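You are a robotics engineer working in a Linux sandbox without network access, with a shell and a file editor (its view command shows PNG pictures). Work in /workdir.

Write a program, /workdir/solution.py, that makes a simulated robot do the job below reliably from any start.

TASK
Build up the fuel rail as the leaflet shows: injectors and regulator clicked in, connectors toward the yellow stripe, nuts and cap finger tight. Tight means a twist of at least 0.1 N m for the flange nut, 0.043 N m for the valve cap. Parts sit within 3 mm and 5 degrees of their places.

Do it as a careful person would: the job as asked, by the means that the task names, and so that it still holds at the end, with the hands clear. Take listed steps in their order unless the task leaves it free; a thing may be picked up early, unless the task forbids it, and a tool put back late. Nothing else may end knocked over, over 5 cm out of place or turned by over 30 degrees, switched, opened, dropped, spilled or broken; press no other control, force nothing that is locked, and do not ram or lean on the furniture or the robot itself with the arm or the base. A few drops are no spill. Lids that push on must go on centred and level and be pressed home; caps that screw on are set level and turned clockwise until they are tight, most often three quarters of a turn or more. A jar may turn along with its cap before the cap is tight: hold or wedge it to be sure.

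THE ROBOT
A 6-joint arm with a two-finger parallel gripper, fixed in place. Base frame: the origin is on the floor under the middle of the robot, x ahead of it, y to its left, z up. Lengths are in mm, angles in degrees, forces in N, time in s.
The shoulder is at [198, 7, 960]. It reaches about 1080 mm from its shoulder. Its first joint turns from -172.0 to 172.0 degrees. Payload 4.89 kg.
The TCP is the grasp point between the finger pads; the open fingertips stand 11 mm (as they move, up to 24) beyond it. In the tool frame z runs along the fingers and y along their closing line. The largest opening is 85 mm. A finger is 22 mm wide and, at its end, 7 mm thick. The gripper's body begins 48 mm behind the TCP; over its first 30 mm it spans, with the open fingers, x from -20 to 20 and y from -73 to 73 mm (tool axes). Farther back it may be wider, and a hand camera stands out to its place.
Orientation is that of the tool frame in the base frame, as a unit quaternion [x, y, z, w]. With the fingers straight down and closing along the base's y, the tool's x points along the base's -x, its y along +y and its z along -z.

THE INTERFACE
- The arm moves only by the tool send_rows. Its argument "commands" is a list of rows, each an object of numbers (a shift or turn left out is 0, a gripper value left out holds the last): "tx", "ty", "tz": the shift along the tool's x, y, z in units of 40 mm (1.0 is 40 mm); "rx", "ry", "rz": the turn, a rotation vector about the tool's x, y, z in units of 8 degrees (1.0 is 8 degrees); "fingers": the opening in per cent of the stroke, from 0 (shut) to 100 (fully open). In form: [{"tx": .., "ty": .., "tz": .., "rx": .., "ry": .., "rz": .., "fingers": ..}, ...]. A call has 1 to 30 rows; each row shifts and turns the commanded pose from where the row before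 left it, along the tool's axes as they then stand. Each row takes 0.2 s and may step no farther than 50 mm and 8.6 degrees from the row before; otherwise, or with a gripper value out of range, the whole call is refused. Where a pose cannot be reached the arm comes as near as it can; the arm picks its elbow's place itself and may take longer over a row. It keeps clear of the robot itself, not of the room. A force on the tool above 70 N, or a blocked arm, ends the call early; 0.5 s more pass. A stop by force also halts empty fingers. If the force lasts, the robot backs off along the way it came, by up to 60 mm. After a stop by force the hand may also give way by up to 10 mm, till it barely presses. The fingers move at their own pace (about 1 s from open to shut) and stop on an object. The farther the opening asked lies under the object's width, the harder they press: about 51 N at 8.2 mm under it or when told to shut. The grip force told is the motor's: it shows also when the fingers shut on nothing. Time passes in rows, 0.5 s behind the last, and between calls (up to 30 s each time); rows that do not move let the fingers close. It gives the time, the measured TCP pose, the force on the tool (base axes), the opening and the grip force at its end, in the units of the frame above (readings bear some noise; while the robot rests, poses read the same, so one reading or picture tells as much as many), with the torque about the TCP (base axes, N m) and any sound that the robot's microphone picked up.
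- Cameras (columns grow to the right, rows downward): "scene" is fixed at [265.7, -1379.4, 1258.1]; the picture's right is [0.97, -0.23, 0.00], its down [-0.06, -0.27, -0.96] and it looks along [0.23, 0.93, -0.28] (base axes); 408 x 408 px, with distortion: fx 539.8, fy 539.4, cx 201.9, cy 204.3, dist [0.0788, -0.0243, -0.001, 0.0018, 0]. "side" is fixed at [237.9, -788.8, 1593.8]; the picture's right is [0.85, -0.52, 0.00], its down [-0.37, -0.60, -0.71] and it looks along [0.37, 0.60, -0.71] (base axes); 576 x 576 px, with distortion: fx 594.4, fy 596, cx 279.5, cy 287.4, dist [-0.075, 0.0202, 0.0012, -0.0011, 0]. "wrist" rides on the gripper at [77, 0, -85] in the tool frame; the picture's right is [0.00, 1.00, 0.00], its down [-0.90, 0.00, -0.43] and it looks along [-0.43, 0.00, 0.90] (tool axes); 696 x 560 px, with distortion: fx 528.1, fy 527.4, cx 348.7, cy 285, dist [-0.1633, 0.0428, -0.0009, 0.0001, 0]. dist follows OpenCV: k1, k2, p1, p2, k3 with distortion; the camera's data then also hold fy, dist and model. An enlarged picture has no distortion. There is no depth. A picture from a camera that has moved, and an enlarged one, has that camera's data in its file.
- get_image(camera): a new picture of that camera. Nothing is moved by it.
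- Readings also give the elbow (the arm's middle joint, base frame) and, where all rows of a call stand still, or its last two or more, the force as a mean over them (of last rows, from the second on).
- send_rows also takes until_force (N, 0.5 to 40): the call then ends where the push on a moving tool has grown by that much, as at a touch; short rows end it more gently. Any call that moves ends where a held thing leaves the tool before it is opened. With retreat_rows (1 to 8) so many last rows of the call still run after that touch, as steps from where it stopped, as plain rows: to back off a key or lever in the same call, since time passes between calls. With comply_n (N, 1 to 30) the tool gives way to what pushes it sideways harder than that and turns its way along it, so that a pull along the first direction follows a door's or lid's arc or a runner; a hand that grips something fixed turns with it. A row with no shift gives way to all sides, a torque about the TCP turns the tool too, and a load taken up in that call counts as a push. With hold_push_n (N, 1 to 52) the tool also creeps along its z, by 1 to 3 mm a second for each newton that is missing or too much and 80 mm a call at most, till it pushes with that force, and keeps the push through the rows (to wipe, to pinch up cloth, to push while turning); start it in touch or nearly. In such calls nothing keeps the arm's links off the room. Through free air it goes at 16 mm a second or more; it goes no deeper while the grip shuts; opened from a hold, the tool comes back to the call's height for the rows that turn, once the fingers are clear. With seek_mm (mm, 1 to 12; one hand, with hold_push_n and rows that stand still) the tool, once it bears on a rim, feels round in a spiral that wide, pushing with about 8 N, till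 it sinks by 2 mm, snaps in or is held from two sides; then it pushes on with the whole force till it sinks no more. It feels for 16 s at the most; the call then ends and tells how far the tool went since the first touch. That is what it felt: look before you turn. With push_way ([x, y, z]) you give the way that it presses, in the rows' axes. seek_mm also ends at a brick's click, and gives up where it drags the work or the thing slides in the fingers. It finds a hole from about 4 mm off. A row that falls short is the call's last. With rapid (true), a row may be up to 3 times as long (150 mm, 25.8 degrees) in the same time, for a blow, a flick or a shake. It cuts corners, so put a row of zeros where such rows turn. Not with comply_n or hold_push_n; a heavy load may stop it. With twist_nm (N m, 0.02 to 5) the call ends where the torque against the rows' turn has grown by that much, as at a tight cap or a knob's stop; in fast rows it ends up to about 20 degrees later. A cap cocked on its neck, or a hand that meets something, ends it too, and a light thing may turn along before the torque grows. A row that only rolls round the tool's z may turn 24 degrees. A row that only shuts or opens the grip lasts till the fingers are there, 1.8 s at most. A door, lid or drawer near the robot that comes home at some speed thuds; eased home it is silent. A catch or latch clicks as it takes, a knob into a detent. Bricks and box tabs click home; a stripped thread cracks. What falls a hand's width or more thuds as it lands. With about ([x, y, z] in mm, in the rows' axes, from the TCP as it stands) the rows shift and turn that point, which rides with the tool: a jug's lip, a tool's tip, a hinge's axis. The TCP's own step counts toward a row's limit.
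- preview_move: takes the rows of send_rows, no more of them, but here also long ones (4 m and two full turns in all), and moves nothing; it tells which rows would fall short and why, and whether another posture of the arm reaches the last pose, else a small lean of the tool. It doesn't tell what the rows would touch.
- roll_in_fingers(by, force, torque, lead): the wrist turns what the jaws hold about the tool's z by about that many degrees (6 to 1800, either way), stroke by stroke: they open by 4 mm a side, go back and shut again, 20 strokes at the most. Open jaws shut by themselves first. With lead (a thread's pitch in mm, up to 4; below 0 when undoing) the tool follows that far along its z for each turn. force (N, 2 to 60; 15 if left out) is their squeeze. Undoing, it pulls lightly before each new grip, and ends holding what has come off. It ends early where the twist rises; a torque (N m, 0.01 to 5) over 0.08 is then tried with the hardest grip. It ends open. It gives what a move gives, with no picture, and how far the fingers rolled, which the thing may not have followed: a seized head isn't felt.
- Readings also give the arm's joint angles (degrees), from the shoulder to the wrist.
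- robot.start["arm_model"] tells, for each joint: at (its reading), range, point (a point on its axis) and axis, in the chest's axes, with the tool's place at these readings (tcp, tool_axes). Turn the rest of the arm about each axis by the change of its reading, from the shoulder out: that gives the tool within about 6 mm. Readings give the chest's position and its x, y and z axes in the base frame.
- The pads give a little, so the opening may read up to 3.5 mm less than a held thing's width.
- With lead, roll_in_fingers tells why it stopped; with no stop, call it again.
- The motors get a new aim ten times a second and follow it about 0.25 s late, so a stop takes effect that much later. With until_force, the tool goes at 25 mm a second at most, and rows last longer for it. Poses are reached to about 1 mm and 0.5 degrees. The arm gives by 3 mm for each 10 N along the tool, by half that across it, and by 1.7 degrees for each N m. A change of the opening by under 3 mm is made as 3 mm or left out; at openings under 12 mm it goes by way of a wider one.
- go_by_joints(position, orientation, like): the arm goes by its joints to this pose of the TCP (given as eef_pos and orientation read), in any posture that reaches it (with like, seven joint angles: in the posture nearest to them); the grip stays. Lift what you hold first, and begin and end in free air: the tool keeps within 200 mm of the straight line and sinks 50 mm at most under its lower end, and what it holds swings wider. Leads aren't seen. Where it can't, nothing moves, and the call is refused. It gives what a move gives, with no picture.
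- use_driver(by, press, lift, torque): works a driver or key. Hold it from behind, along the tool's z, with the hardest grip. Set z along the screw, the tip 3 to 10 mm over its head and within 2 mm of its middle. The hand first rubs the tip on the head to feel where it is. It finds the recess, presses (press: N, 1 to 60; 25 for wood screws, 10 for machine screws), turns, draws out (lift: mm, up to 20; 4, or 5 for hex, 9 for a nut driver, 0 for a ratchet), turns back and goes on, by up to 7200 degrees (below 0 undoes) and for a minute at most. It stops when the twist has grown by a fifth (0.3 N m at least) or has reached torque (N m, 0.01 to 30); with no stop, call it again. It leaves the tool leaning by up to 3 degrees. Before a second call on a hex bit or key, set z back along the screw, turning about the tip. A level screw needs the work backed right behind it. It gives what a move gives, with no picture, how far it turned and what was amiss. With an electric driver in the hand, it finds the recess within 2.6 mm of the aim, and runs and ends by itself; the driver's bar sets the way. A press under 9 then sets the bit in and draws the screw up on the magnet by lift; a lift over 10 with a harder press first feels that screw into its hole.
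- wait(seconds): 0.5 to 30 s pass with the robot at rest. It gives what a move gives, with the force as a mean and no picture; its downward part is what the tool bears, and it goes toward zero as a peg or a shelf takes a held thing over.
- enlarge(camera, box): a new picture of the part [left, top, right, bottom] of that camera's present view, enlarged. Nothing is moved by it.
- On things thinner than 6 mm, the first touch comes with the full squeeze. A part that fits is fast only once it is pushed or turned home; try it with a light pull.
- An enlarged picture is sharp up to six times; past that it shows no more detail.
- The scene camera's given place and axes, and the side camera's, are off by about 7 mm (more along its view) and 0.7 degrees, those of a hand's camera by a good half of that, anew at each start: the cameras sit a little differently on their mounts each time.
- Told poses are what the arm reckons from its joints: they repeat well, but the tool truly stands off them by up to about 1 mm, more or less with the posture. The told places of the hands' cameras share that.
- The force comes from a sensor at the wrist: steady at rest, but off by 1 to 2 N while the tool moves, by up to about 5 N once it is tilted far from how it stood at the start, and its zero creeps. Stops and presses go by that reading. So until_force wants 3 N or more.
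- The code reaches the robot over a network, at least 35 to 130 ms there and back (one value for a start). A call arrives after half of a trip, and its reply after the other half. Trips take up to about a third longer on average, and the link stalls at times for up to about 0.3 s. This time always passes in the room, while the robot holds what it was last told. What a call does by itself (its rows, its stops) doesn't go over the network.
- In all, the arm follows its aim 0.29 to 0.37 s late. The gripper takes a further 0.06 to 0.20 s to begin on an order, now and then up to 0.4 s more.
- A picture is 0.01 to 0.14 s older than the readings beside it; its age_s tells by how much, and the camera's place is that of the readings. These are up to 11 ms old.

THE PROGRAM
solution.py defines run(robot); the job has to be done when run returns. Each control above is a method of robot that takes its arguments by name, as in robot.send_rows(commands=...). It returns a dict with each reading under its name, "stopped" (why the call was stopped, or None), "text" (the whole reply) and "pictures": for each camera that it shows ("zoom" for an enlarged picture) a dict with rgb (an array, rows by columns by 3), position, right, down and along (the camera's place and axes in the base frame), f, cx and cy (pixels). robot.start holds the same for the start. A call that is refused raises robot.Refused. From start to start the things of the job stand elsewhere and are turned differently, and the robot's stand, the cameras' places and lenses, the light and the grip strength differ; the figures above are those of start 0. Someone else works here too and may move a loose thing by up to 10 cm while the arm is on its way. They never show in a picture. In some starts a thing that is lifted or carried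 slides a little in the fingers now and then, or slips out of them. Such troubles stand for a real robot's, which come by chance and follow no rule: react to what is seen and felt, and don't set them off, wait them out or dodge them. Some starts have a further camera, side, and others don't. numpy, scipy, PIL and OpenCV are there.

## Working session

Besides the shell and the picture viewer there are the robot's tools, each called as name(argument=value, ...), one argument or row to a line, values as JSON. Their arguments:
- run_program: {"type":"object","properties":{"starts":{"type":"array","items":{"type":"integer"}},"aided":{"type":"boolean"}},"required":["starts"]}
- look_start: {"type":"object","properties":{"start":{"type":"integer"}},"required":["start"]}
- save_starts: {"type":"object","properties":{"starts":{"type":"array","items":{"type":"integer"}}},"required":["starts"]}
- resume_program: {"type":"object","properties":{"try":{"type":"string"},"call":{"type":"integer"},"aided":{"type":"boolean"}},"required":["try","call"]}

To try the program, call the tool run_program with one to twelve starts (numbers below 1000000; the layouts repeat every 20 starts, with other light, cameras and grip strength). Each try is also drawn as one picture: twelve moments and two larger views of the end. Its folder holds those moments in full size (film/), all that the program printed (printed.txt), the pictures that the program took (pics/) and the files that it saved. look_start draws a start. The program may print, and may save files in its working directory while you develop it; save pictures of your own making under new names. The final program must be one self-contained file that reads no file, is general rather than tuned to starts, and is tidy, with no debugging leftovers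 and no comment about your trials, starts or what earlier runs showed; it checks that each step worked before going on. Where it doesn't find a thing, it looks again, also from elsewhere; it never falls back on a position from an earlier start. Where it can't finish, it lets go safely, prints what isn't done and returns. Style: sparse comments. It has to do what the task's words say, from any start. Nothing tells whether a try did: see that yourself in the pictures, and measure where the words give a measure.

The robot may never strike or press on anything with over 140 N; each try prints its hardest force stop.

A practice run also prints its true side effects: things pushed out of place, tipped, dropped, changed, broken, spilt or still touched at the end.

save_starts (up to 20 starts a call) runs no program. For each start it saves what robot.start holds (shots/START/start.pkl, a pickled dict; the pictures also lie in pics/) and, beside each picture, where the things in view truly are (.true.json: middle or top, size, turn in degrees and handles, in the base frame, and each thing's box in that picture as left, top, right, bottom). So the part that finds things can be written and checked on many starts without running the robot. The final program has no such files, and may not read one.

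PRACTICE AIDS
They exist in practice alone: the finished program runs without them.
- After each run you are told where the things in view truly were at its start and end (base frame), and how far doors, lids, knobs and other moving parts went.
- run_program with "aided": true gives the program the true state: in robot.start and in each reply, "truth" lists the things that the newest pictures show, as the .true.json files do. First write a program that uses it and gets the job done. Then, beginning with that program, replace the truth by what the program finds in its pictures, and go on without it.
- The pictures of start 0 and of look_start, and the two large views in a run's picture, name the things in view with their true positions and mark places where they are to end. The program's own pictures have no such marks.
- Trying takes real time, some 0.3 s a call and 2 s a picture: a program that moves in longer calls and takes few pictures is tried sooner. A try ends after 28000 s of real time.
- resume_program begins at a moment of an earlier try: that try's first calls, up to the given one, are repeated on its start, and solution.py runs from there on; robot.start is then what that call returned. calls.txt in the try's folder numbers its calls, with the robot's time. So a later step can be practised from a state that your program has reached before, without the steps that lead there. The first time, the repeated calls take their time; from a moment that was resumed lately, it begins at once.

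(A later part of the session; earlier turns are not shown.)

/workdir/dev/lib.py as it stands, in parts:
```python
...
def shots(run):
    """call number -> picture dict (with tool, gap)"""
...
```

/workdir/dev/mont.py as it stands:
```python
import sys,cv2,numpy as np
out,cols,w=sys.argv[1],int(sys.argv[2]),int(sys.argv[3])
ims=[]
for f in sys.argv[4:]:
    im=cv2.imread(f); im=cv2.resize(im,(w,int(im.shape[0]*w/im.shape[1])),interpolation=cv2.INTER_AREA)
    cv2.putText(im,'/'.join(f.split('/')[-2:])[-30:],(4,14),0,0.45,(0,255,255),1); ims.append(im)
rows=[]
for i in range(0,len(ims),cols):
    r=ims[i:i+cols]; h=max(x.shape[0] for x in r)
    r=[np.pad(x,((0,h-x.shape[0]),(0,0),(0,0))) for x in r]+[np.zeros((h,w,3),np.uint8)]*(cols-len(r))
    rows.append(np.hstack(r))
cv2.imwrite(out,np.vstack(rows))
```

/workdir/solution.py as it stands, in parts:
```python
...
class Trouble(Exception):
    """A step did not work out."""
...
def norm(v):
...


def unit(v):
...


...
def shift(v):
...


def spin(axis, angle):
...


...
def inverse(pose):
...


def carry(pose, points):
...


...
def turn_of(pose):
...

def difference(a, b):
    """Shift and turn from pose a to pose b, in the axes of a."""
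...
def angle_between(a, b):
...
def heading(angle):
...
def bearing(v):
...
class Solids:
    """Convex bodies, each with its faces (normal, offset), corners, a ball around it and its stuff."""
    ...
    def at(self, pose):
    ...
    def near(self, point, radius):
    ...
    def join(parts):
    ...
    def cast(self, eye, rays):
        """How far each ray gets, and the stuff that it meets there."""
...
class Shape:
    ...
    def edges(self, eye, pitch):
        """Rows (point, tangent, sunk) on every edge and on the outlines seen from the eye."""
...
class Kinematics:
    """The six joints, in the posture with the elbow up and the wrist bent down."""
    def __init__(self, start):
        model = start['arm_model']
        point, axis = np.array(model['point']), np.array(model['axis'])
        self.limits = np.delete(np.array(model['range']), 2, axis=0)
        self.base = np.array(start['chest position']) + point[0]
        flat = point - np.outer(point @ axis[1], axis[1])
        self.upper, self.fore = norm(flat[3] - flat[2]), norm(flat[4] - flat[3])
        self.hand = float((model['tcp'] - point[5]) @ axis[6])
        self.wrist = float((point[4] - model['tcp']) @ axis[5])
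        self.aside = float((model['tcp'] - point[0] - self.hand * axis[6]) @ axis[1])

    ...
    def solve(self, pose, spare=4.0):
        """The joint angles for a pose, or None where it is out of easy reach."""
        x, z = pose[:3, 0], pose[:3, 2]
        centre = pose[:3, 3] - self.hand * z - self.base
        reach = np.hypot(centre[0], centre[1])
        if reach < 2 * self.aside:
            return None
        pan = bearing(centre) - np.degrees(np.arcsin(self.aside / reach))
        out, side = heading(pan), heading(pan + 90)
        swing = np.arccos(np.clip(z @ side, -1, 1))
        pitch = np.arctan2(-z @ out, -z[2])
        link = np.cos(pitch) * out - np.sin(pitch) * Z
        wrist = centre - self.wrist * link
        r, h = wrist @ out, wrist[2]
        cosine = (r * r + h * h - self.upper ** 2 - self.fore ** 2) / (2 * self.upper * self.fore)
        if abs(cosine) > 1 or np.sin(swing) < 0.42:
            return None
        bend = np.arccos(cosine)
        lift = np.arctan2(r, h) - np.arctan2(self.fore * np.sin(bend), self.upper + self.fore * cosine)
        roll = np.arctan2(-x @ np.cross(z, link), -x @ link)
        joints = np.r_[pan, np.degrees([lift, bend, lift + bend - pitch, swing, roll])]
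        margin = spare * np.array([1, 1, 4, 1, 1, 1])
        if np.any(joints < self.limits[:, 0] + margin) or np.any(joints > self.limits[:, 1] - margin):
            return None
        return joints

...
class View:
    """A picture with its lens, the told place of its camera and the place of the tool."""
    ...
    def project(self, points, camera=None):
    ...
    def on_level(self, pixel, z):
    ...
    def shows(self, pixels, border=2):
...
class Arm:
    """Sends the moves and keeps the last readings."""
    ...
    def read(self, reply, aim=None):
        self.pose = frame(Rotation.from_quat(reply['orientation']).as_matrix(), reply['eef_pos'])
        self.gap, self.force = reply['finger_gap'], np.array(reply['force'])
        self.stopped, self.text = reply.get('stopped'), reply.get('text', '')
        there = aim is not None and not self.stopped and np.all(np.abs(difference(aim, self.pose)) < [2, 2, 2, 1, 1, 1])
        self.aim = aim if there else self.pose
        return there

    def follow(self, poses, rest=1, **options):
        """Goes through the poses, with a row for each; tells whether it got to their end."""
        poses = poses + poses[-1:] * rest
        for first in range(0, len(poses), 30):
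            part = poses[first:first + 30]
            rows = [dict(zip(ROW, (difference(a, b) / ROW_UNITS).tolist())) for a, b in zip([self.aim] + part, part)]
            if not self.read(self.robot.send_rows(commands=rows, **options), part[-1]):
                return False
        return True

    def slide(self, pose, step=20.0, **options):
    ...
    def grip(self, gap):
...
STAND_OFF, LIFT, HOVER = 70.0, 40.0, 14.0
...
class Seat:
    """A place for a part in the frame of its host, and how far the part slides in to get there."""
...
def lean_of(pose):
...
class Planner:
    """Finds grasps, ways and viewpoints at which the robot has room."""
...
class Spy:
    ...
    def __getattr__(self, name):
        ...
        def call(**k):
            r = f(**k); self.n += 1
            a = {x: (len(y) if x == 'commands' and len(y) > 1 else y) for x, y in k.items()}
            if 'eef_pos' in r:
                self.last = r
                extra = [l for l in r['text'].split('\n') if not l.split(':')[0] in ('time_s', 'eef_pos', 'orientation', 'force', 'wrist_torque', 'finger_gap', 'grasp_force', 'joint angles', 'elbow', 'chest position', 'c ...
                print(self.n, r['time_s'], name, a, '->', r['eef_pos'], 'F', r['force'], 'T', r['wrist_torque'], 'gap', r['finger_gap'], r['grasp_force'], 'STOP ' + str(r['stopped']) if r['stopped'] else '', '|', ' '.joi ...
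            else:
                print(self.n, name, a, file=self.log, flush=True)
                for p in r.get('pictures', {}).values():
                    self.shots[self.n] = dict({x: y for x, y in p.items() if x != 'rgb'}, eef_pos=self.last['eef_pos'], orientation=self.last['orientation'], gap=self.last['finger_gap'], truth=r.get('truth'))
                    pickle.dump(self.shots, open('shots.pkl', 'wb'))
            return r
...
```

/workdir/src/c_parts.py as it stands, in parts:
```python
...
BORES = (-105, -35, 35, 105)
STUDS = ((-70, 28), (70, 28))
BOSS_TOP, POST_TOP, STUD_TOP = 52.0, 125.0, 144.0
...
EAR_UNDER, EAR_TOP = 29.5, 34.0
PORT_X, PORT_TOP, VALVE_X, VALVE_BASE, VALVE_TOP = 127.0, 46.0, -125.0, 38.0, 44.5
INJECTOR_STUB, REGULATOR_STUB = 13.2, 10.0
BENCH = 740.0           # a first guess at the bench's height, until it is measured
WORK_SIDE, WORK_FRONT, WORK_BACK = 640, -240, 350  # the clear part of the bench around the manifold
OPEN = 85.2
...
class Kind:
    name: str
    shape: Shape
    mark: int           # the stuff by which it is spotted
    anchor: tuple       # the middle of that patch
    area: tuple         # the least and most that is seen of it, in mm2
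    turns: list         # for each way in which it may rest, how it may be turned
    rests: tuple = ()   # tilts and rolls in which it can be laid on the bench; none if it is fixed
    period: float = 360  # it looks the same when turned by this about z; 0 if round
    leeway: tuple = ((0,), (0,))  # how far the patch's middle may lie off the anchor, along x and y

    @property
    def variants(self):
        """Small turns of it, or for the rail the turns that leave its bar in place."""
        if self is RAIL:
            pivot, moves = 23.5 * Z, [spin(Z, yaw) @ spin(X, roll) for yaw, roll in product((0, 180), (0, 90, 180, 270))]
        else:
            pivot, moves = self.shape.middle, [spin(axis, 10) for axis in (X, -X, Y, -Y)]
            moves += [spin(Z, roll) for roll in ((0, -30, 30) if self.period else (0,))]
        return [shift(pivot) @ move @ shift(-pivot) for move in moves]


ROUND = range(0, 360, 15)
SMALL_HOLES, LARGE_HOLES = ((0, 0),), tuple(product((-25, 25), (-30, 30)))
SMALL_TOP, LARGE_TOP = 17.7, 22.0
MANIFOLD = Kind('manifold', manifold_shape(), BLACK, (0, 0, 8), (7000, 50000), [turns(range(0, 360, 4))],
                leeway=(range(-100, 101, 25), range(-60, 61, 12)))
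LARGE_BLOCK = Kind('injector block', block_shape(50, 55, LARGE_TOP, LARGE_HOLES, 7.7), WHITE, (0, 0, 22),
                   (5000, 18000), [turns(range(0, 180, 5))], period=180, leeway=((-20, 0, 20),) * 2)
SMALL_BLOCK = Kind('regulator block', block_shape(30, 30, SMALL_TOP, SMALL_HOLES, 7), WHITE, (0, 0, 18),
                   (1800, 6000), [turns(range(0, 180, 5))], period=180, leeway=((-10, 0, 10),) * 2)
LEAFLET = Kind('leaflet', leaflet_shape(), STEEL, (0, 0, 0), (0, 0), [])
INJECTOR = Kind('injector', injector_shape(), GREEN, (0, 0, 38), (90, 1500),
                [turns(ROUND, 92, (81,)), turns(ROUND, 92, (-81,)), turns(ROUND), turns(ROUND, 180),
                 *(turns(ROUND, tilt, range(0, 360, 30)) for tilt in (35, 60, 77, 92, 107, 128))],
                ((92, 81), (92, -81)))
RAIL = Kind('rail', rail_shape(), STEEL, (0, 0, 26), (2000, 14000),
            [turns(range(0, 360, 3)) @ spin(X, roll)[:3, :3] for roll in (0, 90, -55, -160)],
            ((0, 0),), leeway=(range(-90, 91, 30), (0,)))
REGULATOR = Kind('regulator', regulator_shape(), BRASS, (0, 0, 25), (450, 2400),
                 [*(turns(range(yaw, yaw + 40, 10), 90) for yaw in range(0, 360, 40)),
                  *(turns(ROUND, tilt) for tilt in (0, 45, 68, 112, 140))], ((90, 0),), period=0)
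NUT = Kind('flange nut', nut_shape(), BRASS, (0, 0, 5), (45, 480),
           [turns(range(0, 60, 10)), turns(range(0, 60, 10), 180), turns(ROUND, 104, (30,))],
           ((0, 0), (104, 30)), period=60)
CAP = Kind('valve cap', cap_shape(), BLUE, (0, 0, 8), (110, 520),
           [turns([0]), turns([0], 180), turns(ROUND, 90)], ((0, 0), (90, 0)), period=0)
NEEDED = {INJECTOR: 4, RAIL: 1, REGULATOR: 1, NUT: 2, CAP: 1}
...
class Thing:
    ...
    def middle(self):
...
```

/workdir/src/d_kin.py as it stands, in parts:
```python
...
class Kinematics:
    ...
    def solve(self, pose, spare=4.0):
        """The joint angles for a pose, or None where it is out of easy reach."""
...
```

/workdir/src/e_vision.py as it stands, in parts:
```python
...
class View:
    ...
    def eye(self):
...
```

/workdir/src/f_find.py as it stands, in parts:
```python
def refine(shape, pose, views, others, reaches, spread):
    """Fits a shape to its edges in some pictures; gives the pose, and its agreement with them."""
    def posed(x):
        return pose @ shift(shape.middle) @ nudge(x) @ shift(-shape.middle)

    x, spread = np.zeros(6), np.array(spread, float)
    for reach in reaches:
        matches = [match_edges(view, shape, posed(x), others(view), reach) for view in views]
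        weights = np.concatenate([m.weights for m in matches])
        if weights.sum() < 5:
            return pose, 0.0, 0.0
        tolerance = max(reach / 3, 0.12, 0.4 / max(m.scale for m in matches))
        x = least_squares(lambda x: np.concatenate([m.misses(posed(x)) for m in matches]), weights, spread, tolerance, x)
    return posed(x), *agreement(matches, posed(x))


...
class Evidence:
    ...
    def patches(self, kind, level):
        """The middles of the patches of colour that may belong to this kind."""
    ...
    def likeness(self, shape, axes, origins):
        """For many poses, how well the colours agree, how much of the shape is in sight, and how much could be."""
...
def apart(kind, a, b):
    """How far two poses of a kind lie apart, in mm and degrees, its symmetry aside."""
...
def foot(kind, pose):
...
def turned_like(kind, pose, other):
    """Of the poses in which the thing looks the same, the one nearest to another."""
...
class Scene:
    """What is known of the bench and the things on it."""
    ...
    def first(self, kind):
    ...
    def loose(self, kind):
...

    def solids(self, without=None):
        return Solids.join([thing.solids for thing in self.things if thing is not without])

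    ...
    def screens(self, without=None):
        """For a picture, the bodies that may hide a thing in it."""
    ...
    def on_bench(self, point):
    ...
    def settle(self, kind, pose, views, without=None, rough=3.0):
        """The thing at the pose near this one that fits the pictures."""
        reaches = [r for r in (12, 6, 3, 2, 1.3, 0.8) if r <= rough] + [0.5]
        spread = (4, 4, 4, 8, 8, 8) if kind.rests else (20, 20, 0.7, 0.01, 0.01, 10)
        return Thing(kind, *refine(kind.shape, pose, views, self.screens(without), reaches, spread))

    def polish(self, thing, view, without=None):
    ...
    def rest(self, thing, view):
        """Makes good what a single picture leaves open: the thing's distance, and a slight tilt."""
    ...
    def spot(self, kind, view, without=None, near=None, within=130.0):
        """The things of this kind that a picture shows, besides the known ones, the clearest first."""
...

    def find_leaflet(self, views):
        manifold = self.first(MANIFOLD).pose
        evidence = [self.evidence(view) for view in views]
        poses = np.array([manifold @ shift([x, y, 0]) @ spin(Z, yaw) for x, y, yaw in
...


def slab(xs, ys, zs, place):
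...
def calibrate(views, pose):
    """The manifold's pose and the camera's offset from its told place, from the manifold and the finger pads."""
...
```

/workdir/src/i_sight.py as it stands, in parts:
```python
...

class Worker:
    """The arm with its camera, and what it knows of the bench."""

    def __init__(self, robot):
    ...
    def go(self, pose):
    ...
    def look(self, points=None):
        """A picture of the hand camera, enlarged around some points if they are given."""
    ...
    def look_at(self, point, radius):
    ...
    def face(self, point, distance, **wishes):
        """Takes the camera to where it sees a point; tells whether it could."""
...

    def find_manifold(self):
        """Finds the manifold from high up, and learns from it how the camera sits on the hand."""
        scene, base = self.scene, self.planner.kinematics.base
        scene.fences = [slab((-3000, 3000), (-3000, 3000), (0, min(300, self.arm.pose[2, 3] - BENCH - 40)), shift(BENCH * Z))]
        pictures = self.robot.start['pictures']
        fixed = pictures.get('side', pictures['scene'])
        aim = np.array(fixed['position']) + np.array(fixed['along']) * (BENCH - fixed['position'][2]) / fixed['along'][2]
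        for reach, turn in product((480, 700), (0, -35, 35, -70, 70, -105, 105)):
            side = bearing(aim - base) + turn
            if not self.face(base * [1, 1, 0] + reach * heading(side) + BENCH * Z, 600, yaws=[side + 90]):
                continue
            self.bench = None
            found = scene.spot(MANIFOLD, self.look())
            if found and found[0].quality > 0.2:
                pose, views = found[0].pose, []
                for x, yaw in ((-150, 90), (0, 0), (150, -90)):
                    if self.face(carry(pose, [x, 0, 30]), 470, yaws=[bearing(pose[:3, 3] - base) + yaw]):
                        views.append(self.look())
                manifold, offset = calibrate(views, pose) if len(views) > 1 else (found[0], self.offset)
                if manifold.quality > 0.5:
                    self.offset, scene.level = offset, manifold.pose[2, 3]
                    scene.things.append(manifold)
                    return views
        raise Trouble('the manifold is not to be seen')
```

```bash
cd /workdir && python3 - <<'P'
import re
s=open('src/i_sight.py').read()
s=s[:s.index("    def find_manifold(self):")]
s+='''    def find_manifold(self):
        """Finds the manifold from high up, and learns from it how the camera sits on the hand."""
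        scene, base = self.scene, self.planner.kinematics.base
        scene.fences = [slab((-3000, 3000), (-3000, 3000), (0, min(300, self.arm.pose[2, 3] - BENCH - 40)), shift(BENCH * Z))]
        pictures = self.robot.start['pictures']
        fixed = pictures.get('side', pictures['scene'])
        aim = np.array(fixed['position']) + np.array(fixed['along']) * (BENCH - fixed['position'][2]) / fixed['along'][2]
        for reach, turn in product((480, 700), (0, -35, 35, -70, 70, -105, 105)):
            side = bearing(aim - base) + turn
            if not self.face(base * [1, 1, 0] + reach * heading(side) + BENCH * Z, 600, yaws=[side + 90]):
                continue
            self.bench = None
            found = scene.spot(MANIFOLD, self.look())
            if found and found[0].quality > 0.2:
                pose, views = found[0].pose, []
                for x, yaw in ((0, 90), (-150, 0), (150, -90)):
                    if self.face(carry(pose, [x, 0, 30]), 470, yaws=[bearing(pose[:3, 3] - base) + yaw]):
                        views.append(self.look())
                        if len(views) == 1:
                            pose = (scene.spot(MANIFOLD, views[0]) + found)[0].pose
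                manifold, offset = calibrate(views, pose) if len(views) > 1 else (found[0], self.offset)
                if manifold.quality > 0.5:
                    self.offset, scene.level = offset, manifold.pose[2, 3]
                    scene.things.append(manifold)
                    return views
        raise Trouble('the manifold is not to be seen')

    def survey(self):
        """Learns where everything is."""
        scene, views = self.scene, self.find_manifold()
        manifold = scene.first(MANIFOLD).pose
        leaflet = scene.find_leaflet(views)
        scene.things.append(leaflet)
        self.search(WANTED, STATIONS[:3])
        scene.fences = [slab((-1500, 1500), (WORK_BACK, 1500), (0, 330), manifold),
                        slab((-230, 230), (-4, 190), (0, 298), leaflet.pose @ spin(X, -27.5))]
        self.search(WANTED)

    def search(self, kinds, stations=STATIONS, near=None):
        """Looks over the bench, first around a point, until all things of these kinds are known."""
        scene = self.scene
        manifold = scene.first(MANIFOLD).pose
        places = [(carry(manifold, [x, y, 0]), distance) for x, y, distance in stations]
        if near is not None:
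            places.insert(0, (np.r_[near[:2], scene.level], 420))
        for point, distance in places:
            if not any(scene.lacks(kind) for kind in kinds):
                break
            if self.face(point, distance, yaws=bearing(manifold[:3, 0]) + np.arange(0, 360, 90)):
                self.scan()
            rail = scene.first(RAIL)
            if rail and not rail.fitted and rail.seen_from > 450 and self.face(rail.middle, 420, without=rail):
                scene.things.remove(rail)
                self.scan()

    def scan(self):
        """Forgets the loose things that are gone from their places in view, and takes note of new ones."""
        scene, view = self.scene, self.look()
        scene.things = [thing for thing in scene.things if not scene.gone(thing, view)]
        for kind in WANTED:
            for pixel in scene.evidence(view).patches(kind, scene.level + 15) if scene.lacks(kind) else ():
                point = view.on_level(pixel, scene.level + 15)
                if scene.lacks(kind) and scene.on_bench(point) and view.shows(pixel, 20):
                    close = view if kind is RAIL else self.look_at(point, kind.shape.radius + 15)
                    for thing in scene.spot(kind, close, near=point, within=kind.shape.radius + 5)[:1]:
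                        if thing.quality > kind.sure:
                            scene.things.append(scene.rest(thing, close))

    def locate(self, thing):
        """Measures a thing anew from where the camera is; tells whether it is there."""
        scene, kind = self.scene, thing.kind
        view = self.look_at(thing.middle, kind.shape.radius + 12)
        found = [scene.settle(kind, thing.pose, [view], thing, rough) for rough in (2, 6)]
        if not (thing.seat and max(t.quality for t in found) > 0.5):
            found += scene.spot(kind, view, thing, thing.middle, kind.shape.radius + 10)
        best = max(found, key=lambda t: t.merit * (t.quality > kind.sure))
        if best.quality > kind.sure:
            best = scene.rest(best, view)
            if apart(kind, best.pose, thing.pose)[0] > 6:
                thing.seat = None
            thing.pose, thing.seen_from = turned_like(kind, best.pose, thing.pose), best.seen_from
        return best.quality > kind.sure
'''
s=s.replace("class Worker:", '''WANTED = (LARGE_BLOCK, SMALL_BLOCK, RAIL, REGULATOR, INJECTOR, CAP, NUT)
# Points around the manifold to look at, each with the camera's distance.
STATIONS = ((380, 30, 540), (0, 30, 540), (-380, 30, 540),
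            *((x, y, 400) for y in (-100, 170) for x in (-450, -150, 150, 450)[::1 if y < 0 else -1]))


class Worker:''')
open('src/i_sight.py','w').write(s)

s=open('src/f_find.py').read()
s=s.replace('''    def solids(self, without=None):
        return Solids.join([thing.solids for''','''    def lacks(self, kind):
        return sum(thing.kind is kind for thing in self.things) < NEEDED.get(kind, 1)

    def solids(self, without=None):
        return Solids.join([thing.solids for''')
s=s.replace('''        return Thing(kind, *refine(kind.shape, pose, views, self.screens(without), reaches, spread))
''','''        thing = Thing(kind, *refine(kind.shape, pose, views, self.screens(without), reaches, spread))
        thing.seen_from = norm(thing.middle - views[0].eye)
        return thing
''')
s=s.replace('''    def find_leaflet(self, views):''','''    def gone(self, thing, view):
        """Whether a picture shows that a loose thing is not where it was."""
        if thing.fitted or not thing.kind.rests:
            return False
        evidence = self.evidence(view, thing)
        votes, seen, whole = np.ravel(evidence.likeness(thing.kind.shape, thing.pose[None, :3, :3], thing.pose[None, :3, 3]))
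        hidden = self.solids(thing).cast(view.eye, unit(thing.middle - view.eye)[None])[0][0] < norm(thing.middle - view.eye)
        return seen > 0.7 * whole and votes < -0.25 * seen and not hidden

    def find_leaflet(self, views):''')
open('src/f_find.py','w').write(s)

s=open('src/c_parts.py').read()
s=s.replace('''along x and y

    @property
    def variants''','''along x and y
    sure: float = 0.4   # the least share of its edges that a picture has to show

    @property
    def variants''')
s=s.replace("((0, 0),), leeway=(range(-90, 91, 30), (0,)))","((0, 0),), leeway=(range(-90, 91, 30), (0,)), sure=0.22)")
open('src/c_parts.py','w').write(s)
P
cat > src/j_job.py <<'P'
# ---------------------------------------------------------------- handling

class Job(Worker):
    """Takes the parts to their seats."""

    def seats(self, kind):
        """The places at which a part of this kind is still to be fitted."""
        manifold, rail = self.scene.first(MANIFOLD), self.scene.first(RAIL)
        if kind is INJECTOR:
            seats = [Seat(manifold, shift([x, 0, BOSS_TOP - INJECTOR_STUB]) @ spin(Z, -90), INJECTOR_STUB, True) for x in BORES]
        elif kind is RAIL:
            seats = [Seat(manifold, shift((POST_TOP - EAR_UNDER) * Z), STUD_TOP - POST_TOP, True)]
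        else:
            host, spots, entry = {
                NUT: (manifold, [(x, y, NUT_SEAT) for x, y in STUDS], STUD_TOP - NUT_SEAT),
                REGULATOR: (rail, [(PORT_X, 0, PORT_TOP - REGULATOR_STUB)], REGULATOR_STUB),
                CAP: (rail, [(VALVE_X, 0, VALVE_BASE)], VALVE_TOP - VALVE_BASE)}[kind]
            seats = [Seat(host, shift(spot) @ spin(Z, yaw), entry, True) for spot, yaw in product(spots, range(0, 360, 30))]
        return self.vacant(seats)

    def stands(self, kind):
        """The holes of the white block in which a part of this kind can be stood up."""
        block, holes, top, stub = {INJECTOR: (LARGE_BLOCK, LARGE_HOLES, LARGE_TOP, INJECTOR_STUB),
                                   REGULATOR: (SMALL_BLOCK, SMALL_HOLES, SMALL_TOP, REGULATOR_STUB)}.get(kind, (None, (), 0, 0))
        host = self.scene.first(block)
        return self.vacant([Seat(host, shift([x, y, top - stub]) @ spin(Z, yaw), stub)
                            for (x, y), yaw in product(holes, ROUND) if host])

    def vacant(self, seats):
        taken = [thing.seat.pose[:3, 3] for thing in self.scene.things if thing.seat and thing.kind is not RAIL]
        return [seat for seat in seats if all(norm(seat.pose[:3, 3] - point) > 10 for point in taken)]

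    def plan(self, thing):
        """The next move of a part on its way to being fitted."""
        start = self.arm.aim
        for margin in (3, 1):
            transfer = self.planner.transfer(start, thing, self.seats(thing.kind), 1, margin)
            if not transfer and not thing.seat and self.stands(thing.kind):
                transfer = self.planner.transfer(start, thing, self.stands(thing.kind), 62, margin)
            if transfer:
                return transfer
        raise Trouble(f'there is no room to take the {thing.kind.name}')

    def approach(self, thing):
        """Brings the hand before a part and measures it from there."""
        seen = None
        for _ in range(5):
            transfer = self.plan(thing)
            ready = thing.pose @ transfer.grasp.tool @ shift(-STAND_OFF * Z)
            self.go(ready)
            if seen is not None and np.all(np.abs(difference(seen, ready)) < 20):
                return transfer
            seen = self.arm.pose
            if not self.locate(thing):
                self.scene.things.remove(thing)
                raise Trouble(f'the {thing.kind.name} is not where it was')
        return self.plan(thing)

    def pick(self, transfer):
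        arm, thing, grasp = self.arm, transfer.thing, transfer.grasp
        tool = thing.pose @ grasp.tool
        arm.grip(transfer.opening)
        arm.slide(tool @ shift(-35 * Z))
        if not arm.slide(tool, until_force=8):
            arm.slide(tool @ shift(-STAND_OFF * Z))
            raise Trouble(f'the fingers met something at the {thing.kind.name}')
        arm.settle(tool)
        arm.grip(0)
        self.held, self.hold = thing, inverse(grasp.tool)
        rise = LIFT + (thing.seat.entry if thing.seat else 0)
        thing.seat = None
        arm.slide(shift(rise * Z) @ tool)
        self.check_hold()

    def check_hold(self):
        if self.arm.gap < 6:
            raise Trouble('lost')

    def measure_hold(self):
        thing, arm = self.held, self.arm
        pose = arm.pose @ self.hold
        view = self.look_at(carry(pose, thing.kind.shape.middle), thing.kind.shape.radius + 5)
        found = self.scene.settle(thing.kind, pose, [view], thing, 3)
        self.hold = inverse(arm.pose) @ turned_like(thing.kind, found.pose, pose)

    def measure_host(self, host):
        view = self.look()
        self.held.pose = self.arm.pose @ self.hold
        found = Thing(host.kind, *refine(host.kind.shape, host.pose, [view], self.scene.screens(host), (3, 2, 1.3, 0.8, 0.5), (3, 3, 2, 0.01, 0.01, 1)))
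        host.pose = found.pose

    def put(self, transfer):
        arm, thing, seat = self.arm, transfer.thing, transfer.seat
        self.go(shift((seat.entry + HOVER) * Z) @ seat.pose @ inverse(self.hold))
        self.check_hold()
        self.measure_hold()
        self.measure_host(seat.host)
        goal = seat.pose @ inverse(self.hold)
        above = shift((seat.entry + 3) * Z) @ goal
        arm.slide(above)
        arm.settle(above)
        arm.slide(shift(-2 * Z) @ goal, until_force=6)
        return goal

    def leave(self, transfer):
        arm, thing = self.arm, transfer.thing
        thing.pose, thing.seat, thing.fitted = transfer.seat.pose, transfer.seat, transfer.seat.final
        arm.grip(transfer.release)
        self.held = None
        arm.slide(arm.aim @ shift(-STAND_OFF * Z))
        arm.grip(OPEN)
P
sed -i 's/^INJECTOR_STUB, REGULATOR_STUB = 13.2, 10.0/INJECTOR_STUB, REGULATOR_STUB = 13.2, 10.0\nNUT_SEAT = POST_TOP + EAR_TOP - EAR_UNDER/' src/c_parts.py
cat > dev/hook.py <<'P'
# ---------------------------------------------------------------- DEV
import pickle, time, os, base64, traceback
np.set_printoptions(precision=2, suppress=True, linewidth=200)
LOG = [None]
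def say(*a):
    print(*a, file=LOG[0], flush=True)
class Spy:
    def __init__(self, robot, n=0):
        self._r = robot; self.start = robot.start; self.Refused = robot.Refused; self.n = n; self.last = robot.start
        self.log = LOG[0] = open('log.txt', 'w'); self.shots = {}
    def __getattr__(self, name):
        f = getattr(self._r, name)
        def call(**k):
            r = f(**k); self.n += 1
            a = {x: (len(y) if x == 'commands' and 'fingers' not in y[0] else [round(y[0]['fingers'] * OPEN / 100, 1)] if x == 'commands' else np.round(y, 2).tolist() if not isinstance(y, str) else y) for x, y in k.items()}
            if 'eef_pos' in r:
                self.last = r
                extra = [l for l in r['text'].split('\n') if not l.split(':')[0] in ('time_s', 'eef_pos', 'orientation', 'force', 'wrist_torque', 'finger_gap', 'grasp_force', 'joint angles', 'elbow', 'chest position', 'chest axes') and not l.startswith('joints allow')]
                say(self.n, r['time_s'], name.replace('send_rows', 'rows'), *(f'{x}={y}' for x, y in a.items()), '->', r['eef_pos'], 'F', r['force'], 'gap', r['finger_gap'], r['grasp_force'], 'STOP ' + str(r['stopped']) if r['stopped'] else '', '|', ' '.join(extra))
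            else:
                for p in r.get('pictures', {}).values():
                    self.shots[self.n] = dict({x: y for x, y in p.items() if x != 'rgb'}, eef_pos=self.last['eef_pos'], orientation=self.last['orientation'], gap=self.last['finger_gap'], truth=r.get('truth'))
                    pickle.dump(self.shots, open('shots.pkl', 'wb'))
            return r
        return call
KINDS = {k.name: k for k in (MANIFOLD, LEAFLET, *WANTED)}
def dump(job):
    T = job.scene.things
    ix = lambda t: None if t is None or t not in T else T.index(t)
    seat = lambda s: s and (ix(s.host), s.place, s.entry, s.final)
    return dict(n=job.robot.n, level=job.scene.level, fences=[vars(f) for f in job.scene.fences], bench=job.bench, offset=job.offset, held=ix(job.held), hold=job.hold, aim=job.arm.aim,
                things=[dict(vars(t), kind=t.kind.name, seat=seat(t.seat)) for t in T], kin=vars(job.planner.kinematics),
                lens={k: v for k, v in vars(job.lens).items() if k not in ('rgb', 'tints', 'hand')},
                more={k: v for k, v in vars(job).items() if isinstance(v, (int, float, str, np.ndarray))})
def checkpoint(job):
    pickle.dump(dump(job), open(f'state_{job.robot.n}.pkl', 'wb')); say('## checkpoint', job.robot.n)
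def restore(S, robot=None):
    job = Job.__new__(Job); job.robot = robot; job.scene = sc = Scene(); sc.level = S['level']; sc.fences = [Solids(**f) for f in S['fences']]
    sc.things = [Thing(**dict(t, kind=KINDS[t['kind']], seat=None)) for t in S['things']]
    for t, d in zip(sc.things, S['things']):
        if d['seat']: t.seat = Seat(sc.things[d['seat'][0]], *d['seat'][1:])
    job.arm = Arm(robot) if robot else Arm.__new__(Arm); job.arm.aim = S['aim']
    if not robot: job.arm.pose = S['aim']; job.arm.gap = OPEN
    job.planner = Planner.__new__(Planner); job.planner.scene = sc; job.planner.kinematics = k = Kinematics.__new__(Kinematics); vars(k).update(S['kin'])
    job.planner.stand = slab((-120, 120), (-120, 120), (-1000, 60), shift(k.base))
    job.lens = View.__new__(View); vars(job.lens).update(S['lens']); vars(job).update(S['more'])
    job.bench, job.offset, job.hold = S['bench'], S['offset'], S['hold']; job.held = None if S['held'] is None else sc.things[S['held']]
    return job
def begin(robot):
    if STATE:
        S = pickle.loads(base64.b64decode(STATE)); return restore(S, Spy(robot, S['n']))
    return Job(Spy(robot))
def tell(job):
    M = job.scene.first(MANIFOLD).pose
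    for t in job.scene.things:
        say('  ', t.kind.name, t.middle.round(1), 'm', carry(inverse(M), t.middle).round(1), 'tilt %.1f q %.2f' % (angle_between(t.pose[:3, 2], Z), t.quality), 'fitted' * t.fitted)
def picture(view, items, name):
    im = np.clip(view.rgb[..., ::-1], 0, 255).astype(np.uint8).copy()
    allso = Solids.join([s.solids.at(p) for s, p in items] + [view.hand])
    for s, p in items:
        scale = view.focal[0] / norm(carry(p, s.middle) - view.eye)
        rows = s.edges(carry(inverse(p), view.eye), 7 / scale); P = carry(p, rows[:, :3])
        vis = allso.cast(view.eye, unit(P - view.eye))[0] > np.linalg.norm(P - view.eye, axis=1) - 0.5 - 2 * rows[:, 6]
        for u in view.project(P[vis]):
            if abs(u).max() < 5000: cv2.circle(im, (int(u[0] * 16), int(u[1] * 16)), 20, (255, 0, 255), -1, cv2.LINE_AA, 4)
    cv2.putText(im, name, (5, 25), 0, 0.9, (0, 0, 255), 2); cv2.imwrite(f'o_{name}.jpg', im)
def wrapped(cls, name):
    def deco(g):
        f = getattr(cls, name); setattr(cls, name, lambda self, *a, **k: g(f, self, *a, **k))
    return deco
LAST = {}
@wrapped(Worker, 'look')
def _(f, self, *a):
    LAST['view'] = f(self, *a); return LAST['view']
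_refine = refine
def refine(*a):
    r = _refine(*a); LAST['q'] = max(LAST.get('q', 0), r[1]); return r
@wrapped(Worker, 'locate')
def _(f, self, thing):
    old = thing.pose; LAST['q'] = 0; t0 = time.process_time(); r = f(self, thing)
    say('  locate', self.robot.n, thing.kind.name, r, 'q %.2f' % LAST['q'], 'moved', thing.middle - carry(old, thing.kind.shape.middle), difference(old, thing.pose)[3:], 'foot %.1f' % foot(thing.kind, thing.pose), 'tilt %.1f' % angle_between(thing.pose[:3, 2], Z), '%.1fs' % (time.process_time() - t0))
    picture(LAST['view'], [(thing.kind.shape, thing.pose)], f'{self.robot.n:03d}_loc'); return r
@wrapped(Job, 'measure_hold')
def _(f, self, *a):
    old = self.hold; LAST['q'] = 0; r = f(self, *a); m = self.held.kind.shape.middle
    say('  hold', self.robot.n, 'q %.2f' % LAST['q'], 'shift', carry(self.hold, m) - carry(old, m), 'foot', self.hold[:3, 3] - old[:3, 3], 'turn', turn_of(self.hold @ inverse(old)))
    picture(LAST['view'], [(self.held.kind.shape, self.arm.pose @ self.hold)], f'{self.robot.n:03d}_hold'); return r
@wrapped(Job, 'measure_host')
def _(f, self, host, *a):
    old = host.pose; LAST['q'] = 0; r = f(self, host, *a)
    say('  host', self.robot.n, host.kind.name, 'q %.2f' % LAST['q'], difference(old, host.pose), 'z %.2f' % host.pose[2, 3])
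    picture(LAST['view'], [(host.kind.shape, host.pose), (self.held.kind.shape, self.arm.pose @ self.hold)], f'{self.robot.n:03d}_host'); return r
@wrapped(Job, 'plan')
def _(f, self, thing, *a):
    t0 = time.process_time(); t = f(self, thing, *a)
    say('  plan', thing.kind.name, 'w', t.grasp.width, 'at', t.grasp.tool[:3, 3], 'leans %.0f %.0f' % (lean_of(thing.pose @ t.grasp.tool), lean_of(t.seat.pose @ t.grasp.tool)), 'open', t.opening, t.release, t.seat.host.kind.name, t.seat.place[:3, 3], '%.1fs' % (time.process_time() - t0)); return t
P
cat > dev/build.sh <<'P'
#!/bin/bash
# build.sh [dev script [state.pkl]]  -> solution.py
cd /workdir
python3 - "$@" <<'Q'
import sys,glob,base64
parts=[open(f).read().strip('\n') for f in sorted(glob.glob('src/*.py'))]
if len(sys.argv)>1:
    st=base64.b64encode(open(sys.argv[2],'rb').read()) if len(sys.argv)>2 else None
    parts+=[open('dev/hook.py').read().strip('\n'),f'STATE = {st!r}',open(sys.argv[1]).read().strip('\n')]
open('solution.py','w').write('\n\n\n'.join(parts)+'\n')
Q
python3 -c "import ast;ast.parse(open('/workdir/solution.py').read())"
P
cat > dev/x_one.py <<'P'
def run(robot):
    job = begin(robot)
    try:
        job.survey(); tell(job); checkpoint(job)
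        thing = min(job.scene.loose(INJECTOR), key=lambda t: t.middle[1])
        t = job.approach(thing); job.pick(t); goal = job.put(t); say('left', job.arm.pose[:3, 3] - goal[:3, 3]); job.leave(t); checkpoint(job)
        t = job.approach(thing); job.pick(t); goal = job.put(t); say('left', job.arm.pose[:3, 3] - goal[:3, 3]); checkpoint(job)
    except Exception:
        say(traceback.format_exc())
P
dev/build.sh dev/x_one.py
```

```text
(no output)
```

run_program(
  starts=[0],
)

```text
start 0: the program ran to its end; ended at 105 s after 66 calls; force stops 0; side effects: fr injector1 is still touched; picture: runs/011_start0/film.png
truly, at the start (base frame, mm): fuel rail middle [582.0, 102.0, 763.0], turned -11.0 degrees; green injector middle [664.0, 11.0, 753.0], turned 86.0 degrees; green injector middle [506.0, -239.0, 749.0], turned -16.0 degrees; green injector middle [812.0, 228.0, 749.0], turned 16.0 degrees; green injector middle [499.0, -116.0, 749.0], turned -40.0 degrees; flange nut middle [729.0, -248.0, 745.0], turned 107.0 degrees; flange nut middle [752.0, -479.0, 745.0], turned 52.0 degrees; pressure regulator middle [610.0, -404.0, 759.0], turned 149.0 degrees; valve cap middle [792.0, -400.0, 748.0], turned -31.0 degrees
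truly, at the end (base frame, mm): fuel rail middle [582.0, 102.0, 763.0], turned -11.0 degrees; green injector middle [664.0, 11.0, 753.0], turned 86.0 degrees; green injector middle [604.0, -66.0, 822.0], turned -88.0 degrees; green injector middle [812.0, 228.0, 749.0], turned 16.0 degrees; green injector middle [499.0, -116.0, 749.0], turned -40.0 degrees; flange nut middle [729.0, -248.0, 745.0], turned 107.0 degrees; flange nut middle [752.0, -479.0, 745.0], turned 52.0 degrees; pressure regulator middle [610.0, -404.0, 759.0], turned 149.0 degrees; valve cap middle [792.0, -400.0, 748.0], turned -31.0 degrees; leaflet middle [941.0, -82.0, 873.0], turned -83.0 degrees
```

```bash
cd /workdir/runs/011_start0 && cut -c1-330 log.txt; ls; python3 ../../dev/mont.py /tmp/a.png 3 520 o_*.jpg
```

```text
1 3.2 rows commands=12 -> [459.4, -112.2, 1220.8] F [0.4, -0.3, -0.2] gap 85.2 0.1  | 
3 7.5 rows commands=5 -> [550.9, -171.0, 1125.6] F [0.2, 0.0, 0.0] gap 85.2 0.0  | 
5 12.6 rows commands=14 -> [613.2, -48.0, 1130.3] F [0.6, 0.2, -0.2] gap 85.2 0.0  | 
7 16.2 rows commands=14 -> [588.4, -308.2, 1130.7] F [-0.4, 0.6, 0.6] gap 85.2 0.0  | 
9 20.1 rows commands=8 -> [616.8, -551.5, 1170.0] F [-0.2, 0.5, 0.5] gap 85.2 0.0  | 
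17 30.5 rows commands=14 -> [649.4, -202.7, 1169.8] F [0.6, 0.2, 0.1] gap 85.2 0.0  | 
21 38.9 rows commands=9 -> [604.1, 73.8, 1072.0] F [0.7, 0.0, 0.3] gap 85.2 0.0  | 
   manifold [ 610.4 -171.   811.1] m [ 0. -0. 72.] tilt 0.0 q 0.72 
   leaflet [918.  -83.1 870.6] m [-86.7 307.9 131.5] tilt 0.0 q 0.66 
   regulator block [ 660.2 -441.3  748. ] m [270.5  48.7   8.9] tilt 0.0 q 0.99 
   regulator [ 609.7 -405.8  758.3] m [234.9  -1.6  19.2] tilt 86.2 q 0.63 
   injector [ 506.  -242.2  748.9] m [  70.9 -104.7    9.8] tilt 92.3 q 0.76 
   valve cap [ 791.9 -400.4  747.1] m [230.1 180.6   8. ] tilt 0.0 q 0.78 
   flange nut [ 752.2 -479.5  744.3] m [309.1 140.6   5.2] tilt 0.0 q 0.73 
   flange nut [ 728.3 -249.7  744.3] m [ 79.2 117.6   5.2] tilt 0.0 q 0.80 
   injector [663.6  13.  754.7] m [-183.7   53.8   15.5] tilt 92.1 q 0.82 
   injector [ 500.2 -118.2  752.4] m [ -53.2 -110.    13.3] tilt 91.9 q 0.82 
   injector block [609.9 194.3 750.2] m [-365.3    0.8   11. ] tilt 0.0 q 0.97 
   rail [581.6 100.3 762. ] m [-271.4  -27.8   22.9] tilt 0.0 q 0.58 
   injector [812.1 227.6 748.4] m [-397.8  203.2    9.3] tilt 91.9 q 0.81 
## checkpoint 24
  plan injector w 33.4 at [ 4.17 19.16 45.27] leans 32 60 open 47.4 47.4 injector block [-25.   30.    8.8] 0.5s
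25 46.2 rows commands=13 -> [510.1, -291.0, 826.7] F [0.9, 0.5, 0.6] gap 85.2 0.1  | 
  locate 26 injector True q 0.82 moved [-0.25  1.72  1.65] [-0.93 -0.06 -6.89] foot 739.1 tilt 91.4 3.0s
  plan injector w 33.4 at [ 3.74 21.86 44.54] leans 32 60 open 47.4 47.4 injector block [-25.   30.    8.8] 0.6s
27 50.9 rows commands=2 -> [520.4, -286.1, 831.4] F [0.9, 0.4, 0.3] gap 85.2 0.1  | 
28 52.4 rows commands=[47.4] -> [520.4, -286.2, 831.5] F [0.8, 0.3, 0.2] gap 47.3 0.1  | mean force: [0.8, 0.32, 0.09]
29 53.6 rows commands=3 -> [514.6, -268.8, 802.0] F [1.4, 0.2, 0.2] gap 47.3 0.0  | 
30 55.9 rows commands=3 until_force=8 -> [509.9, -250.7, 772.0] F [1.1, 0.3, 0.4] gap 47.3 0.1  | 
31 56.9 rows commands=2 -> [509.9, -250.9, 772.1] F [0.9, 0.4, 0.4] gap 47.3 0.0  | 
32 58.0 rows commands=2 -> [509.7, -251.9, 772.1] F [0.9, 0.6, 0.7] gap 47.3 0.0  | 
33 59.0 rows commands=2 -> [510.1, -250.7, 772.1] F [1.1, 0.2, 0.2] gap 47.3 0.2  | 
34 60.4 rows commands=[0.0] -> [510.1, -250.8, 772.2] F [0.9, 0.1, 0.5] gap 33.6 51.2  | mean force: [0.88, 0.13, 0.27]
35 61.7 rows commands=3 -> [510.1, -250.9, 812.4] F [0.8, 0.3, -0.4] gap 33.6 51.2  | 
36 68.6 rows commands=30 -> [575.7, 147.5, 900.5] F [2.3, 1.9, 0.3] gap 33.6 50.5  | 
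37 69.8 rows commands=3 -> [571.0, 149.2, 819.6] F [1.7, 1.8, 0.5] gap 33.6 50.6  | 
  hold 38 q 0.76 shift [-0.65 -0.13  2.35] foot [-0.7  -0.04  2.49] turn [-4.79  0.79 -2.4 ]
  host 39 injector block q 0.88 [ 0.2  -0.26  0.74 -0.    0.    0.27] z 739.89
40 71.4 rows commands=3 -> [569.1, 147.3, 809.8] F [1.8, 1.9, 0.7] gap 33.6 51.2  | 
41 72.5 rows commands=2 -> [568.8, 146.2, 809.7] F [1.9, 1.8, 0.7] gap 33.6 51.0  | 
42 73.5 rows commands=2 -> [567.9, 147.7, 809.5] F [1.9, 1.8, 0.3] gap 33.6 50.3  | 
43 74.7 rows commands=2 -> [569.0, 146.4, 810.9] F [1.9, 1.5, 0.1] gap 33.6 51.3  | 
44 76.3 rows commands=2 until_force=6 -> [568.7, 147.5, 793.2] F [2.1, 2.7, 1.3] gap 33.6 51.2 STOP stopped in row 2: the force on the tool changed by as much as was asked; the commanded pose now lies on the row's line, as far along as the tool got | stopped in row 2: the force on the tool changed by as much as was asked; the co
left [ 0.18  0.55 -0.29]
45 77.6 rows commands=[47.4] -> [568.7, 147.5, 793.2] F [1.8, 1.8, 0.8] gap 48.0 0.0  | mean force: [1.93, 1.97, 1.06]
46 79.2 rows commands=5 -> [557.1, 87.6, 827.7] F [1.7, 1.9, 0.6] gap 48.0 0.1  | 
47 80.7 rows commands=[85.2] -> [557.1, 87.6, 827.7] F [1.8, 1.9, 0.5] gap 84.7 0.0  | mean force: [1.83, 1.92, 0.57]
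## checkpoint 47
  plan injector w 33.4 at [ 7.2   0.   53.94] leans 0 0 open 47.4 47.4 manifold [-105.     0.    38.8] 0.3s
48 84.5 rows commands=14 -> [573.2, 170.6, 872.8] F [0.2, 0.1, 0.2] gap 84.7 0.0  | 
  locate 49 injector True q 0.69 moved [ 0.12 -0.78 -0.29] [-0.  -0.   4.8] foot 748.4 tilt 0.0 0.2s
  plan injector w 33.4 at [ 7.2   0.   53.94] leans 0 0 open 47.4 47.4 manifold [-105.     0.    38.8] 0.3s
50 86.1 rows commands=2 -> [574.0, 169.7, 871.8] F [0.0, 0.1, 0.4] gap 84.7 0.0  | 
51 87.5 rows commands=[47.4] -> [574.0, 169.7, 871.8] F [-0.1, 0.1, 0.1] gap 48.0 0.0  | mean force: [-0.09, 0.22, 0.21]
52 88.7 rows commands=3 -> [573.5, 169.8, 837.3] F [0.0, -0.1, 0.1] gap 48.0 0.0  | 
53 91.0 rows commands=3 until_force=8 -> [573.7, 169.9, 802.6] F [0.2, 0.0, 0.5] gap 48.0 0.2  | 
54 92.0 rows commands=2 -> [573.7, 170.0, 802.7] F [0.4, 0.1, 0.3] gap 48.0 0.1  | 
55 93.1 rows commands=2 -> [572.7, 171.1, 801.4] F [-0.2, 0.0, 0.4] gap 48.0 0.1  | 
56 94.1 rows commands=2 -> [573.6, 169.9, 802.5] F [0.0, 0.3, 0.1] gap 48.0 0.1  | 
57 95.5 rows commands=[0.0] -> [573.5, 169.9, 802.6] F [0.0, 0.2, 0.4] gap 33.1 50.9  | mean force: [0.01, 0.31, 0.12]
58 97.0 rows commands=4 -> [573.7, 170.0, 855.7] F [-0.1, 0.1, -0.7] gap 33.1 50.9  | 
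59 99.1 rows commands=7 -> [604.1, -66.9, 857.9] F [0.1, 0.2, -0.2] gap 33.1 50.7  | 
  hold 60 q 0.72 shift [-0.57 -0.28  0.73] foot [-0.1  -0.38  0.7 ] turn [0.18 0.48 1.59]
  host 61 manifold q 0.75 [-0.79  0.52  0.26  0.   -0.   -0.01] z 739.40
62 100.5 rows commands=2 -> [604.2, -66.8, 847.7] F [-0.2, -0.1, 0.1] gap 33.1 50.6  | 
63 101.5 rows commands=2 -> [603.3, -65.4, 849.6] F [-0.4, 0.2, -0.2] gap 33.1 50.4  | 
64 102.6 rows commands=2 -> [603.1, -66.1, 848.4] F [0.1, 0.5, -0.5] gap 33.1 50.9  | 
65 103.6 rows commands=2 -> [603.1, -66.2, 849.4] F [-0.1, 0.2, -0.2] gap 33.1 50.9  | 
66 104.9 rows commands=2 until_force=6 -> [603.2, -66.3, 842.7] F [0.0, 0.0, -0.5] gap 33.1 51.0 STOP stopped in row 1: the force on the tool changed by as much as was asked; the commanded pose now lies on the row's line, as far along as the tool got | stopped in row 1: the force on the tool changed by as much as was asked; the 
left [ 0.01 -0.32  9.84]
## checkpoint 66
calls.txt
film
film.png
log.txt
o_026_loc.jpg
o_038_hold.jpg
o_039_host.jpg
o_049_loc.jpg
o_060_hold.jpg
o_061_host.jpg
pics
printed.txt
shots.pkl
solution.py
state_24.pkl
state_47.pkl
state_66.pkl
```

View /tmp/a.png

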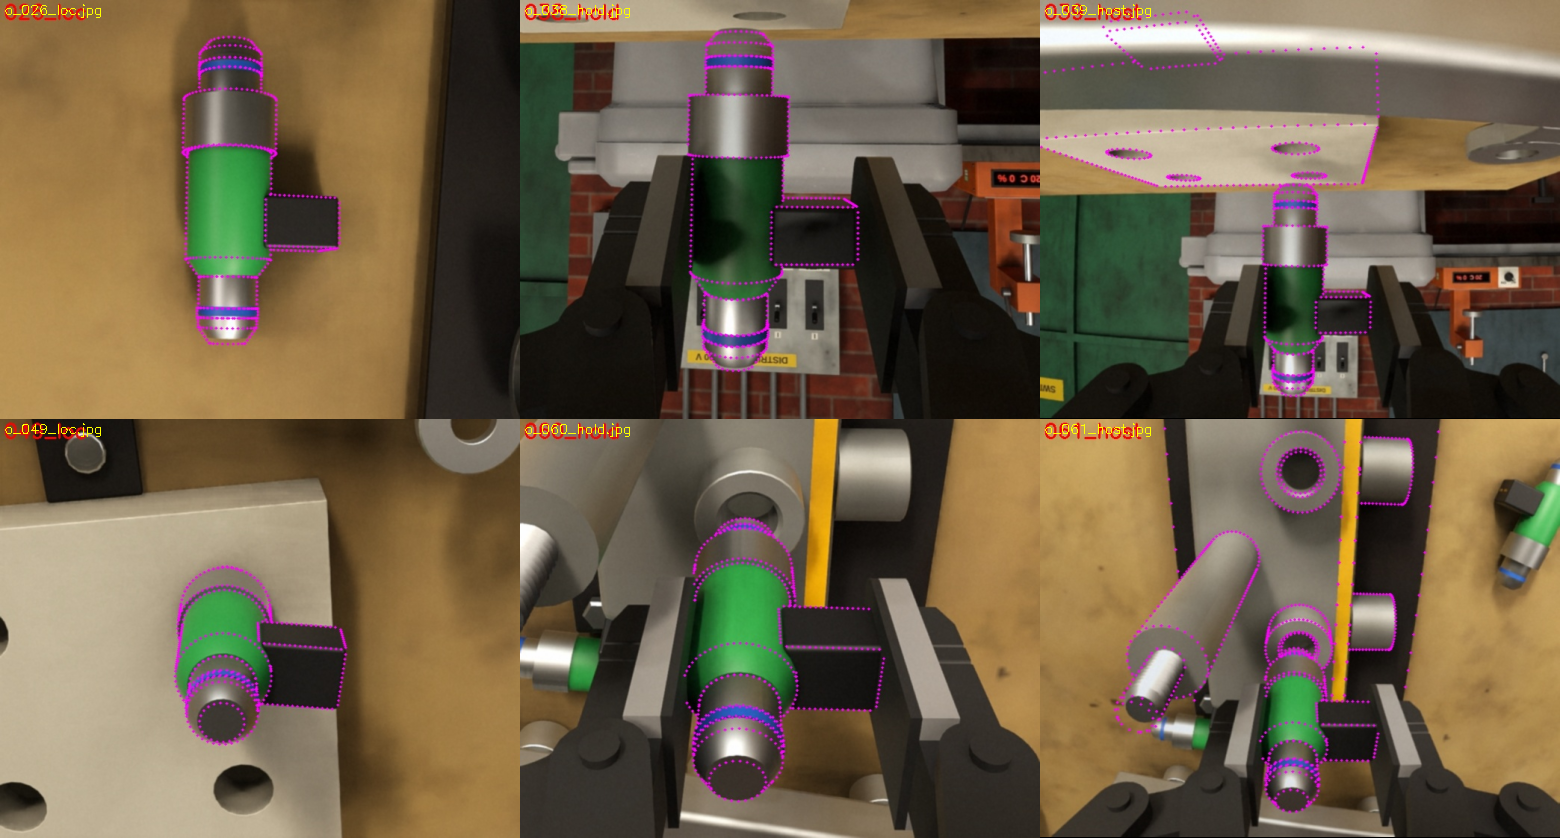

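```bash
cd /workdir && cat > dev/x_exp.py <<'P'
def run(robot):
    job = begin(robot); arm = job.arm; r = job.robot
    try:
        start = arm.pose
        for n in (10, 20, 30, 40, 50):
            arm.read(r.send_rows(commands=[{}] * 8, hold_push_n=n)); say('   ', arm.pose[:3, 3] - start[:3, 3], r.last['wrist_torque'])
        say(r.last['text'], r.last.keys())
        arm.read(r.wait(seconds=0.5))
        arm.grip(47); say('   ', arm.pose[:3, 3] - start[:3, 3])
        arm.slide(arm.aim @ shift(-100 * Z)); v = job.look()
        cmd = np.zeros(3); p0 = arm.pose; K = job.planner.kinematics; j0 = K.solve(p0)
        for ax in (0, 1):
            for d in [0.3] * 6 + [-0.3] * 8 + [1.0, 1.0, -1.0, -1.0, 3, -3]:
                w = np.eye(3)[ax] * d; cmd += w; l = p0[:3, :3].T @ w / 40
                arm.read(r._r.send_rows(commands=[dict(tx=l[0], ty=l[1], tz=l[2]), {}]))
                say('cmd', cmd, 'err', arm.pose[:3, 3] - p0[:3, 3] - cmd, 'joints', (K.solve(arm.pose) - j0) * 10, (K.solve(shift(cmd) @ p0) - j0) * 10)
    except Exception:
        say(traceback.format_exc())
P
dev/build.sh dev/x_exp.py runs/011_start0/state_66.pkl
```

```text
(no output)
```

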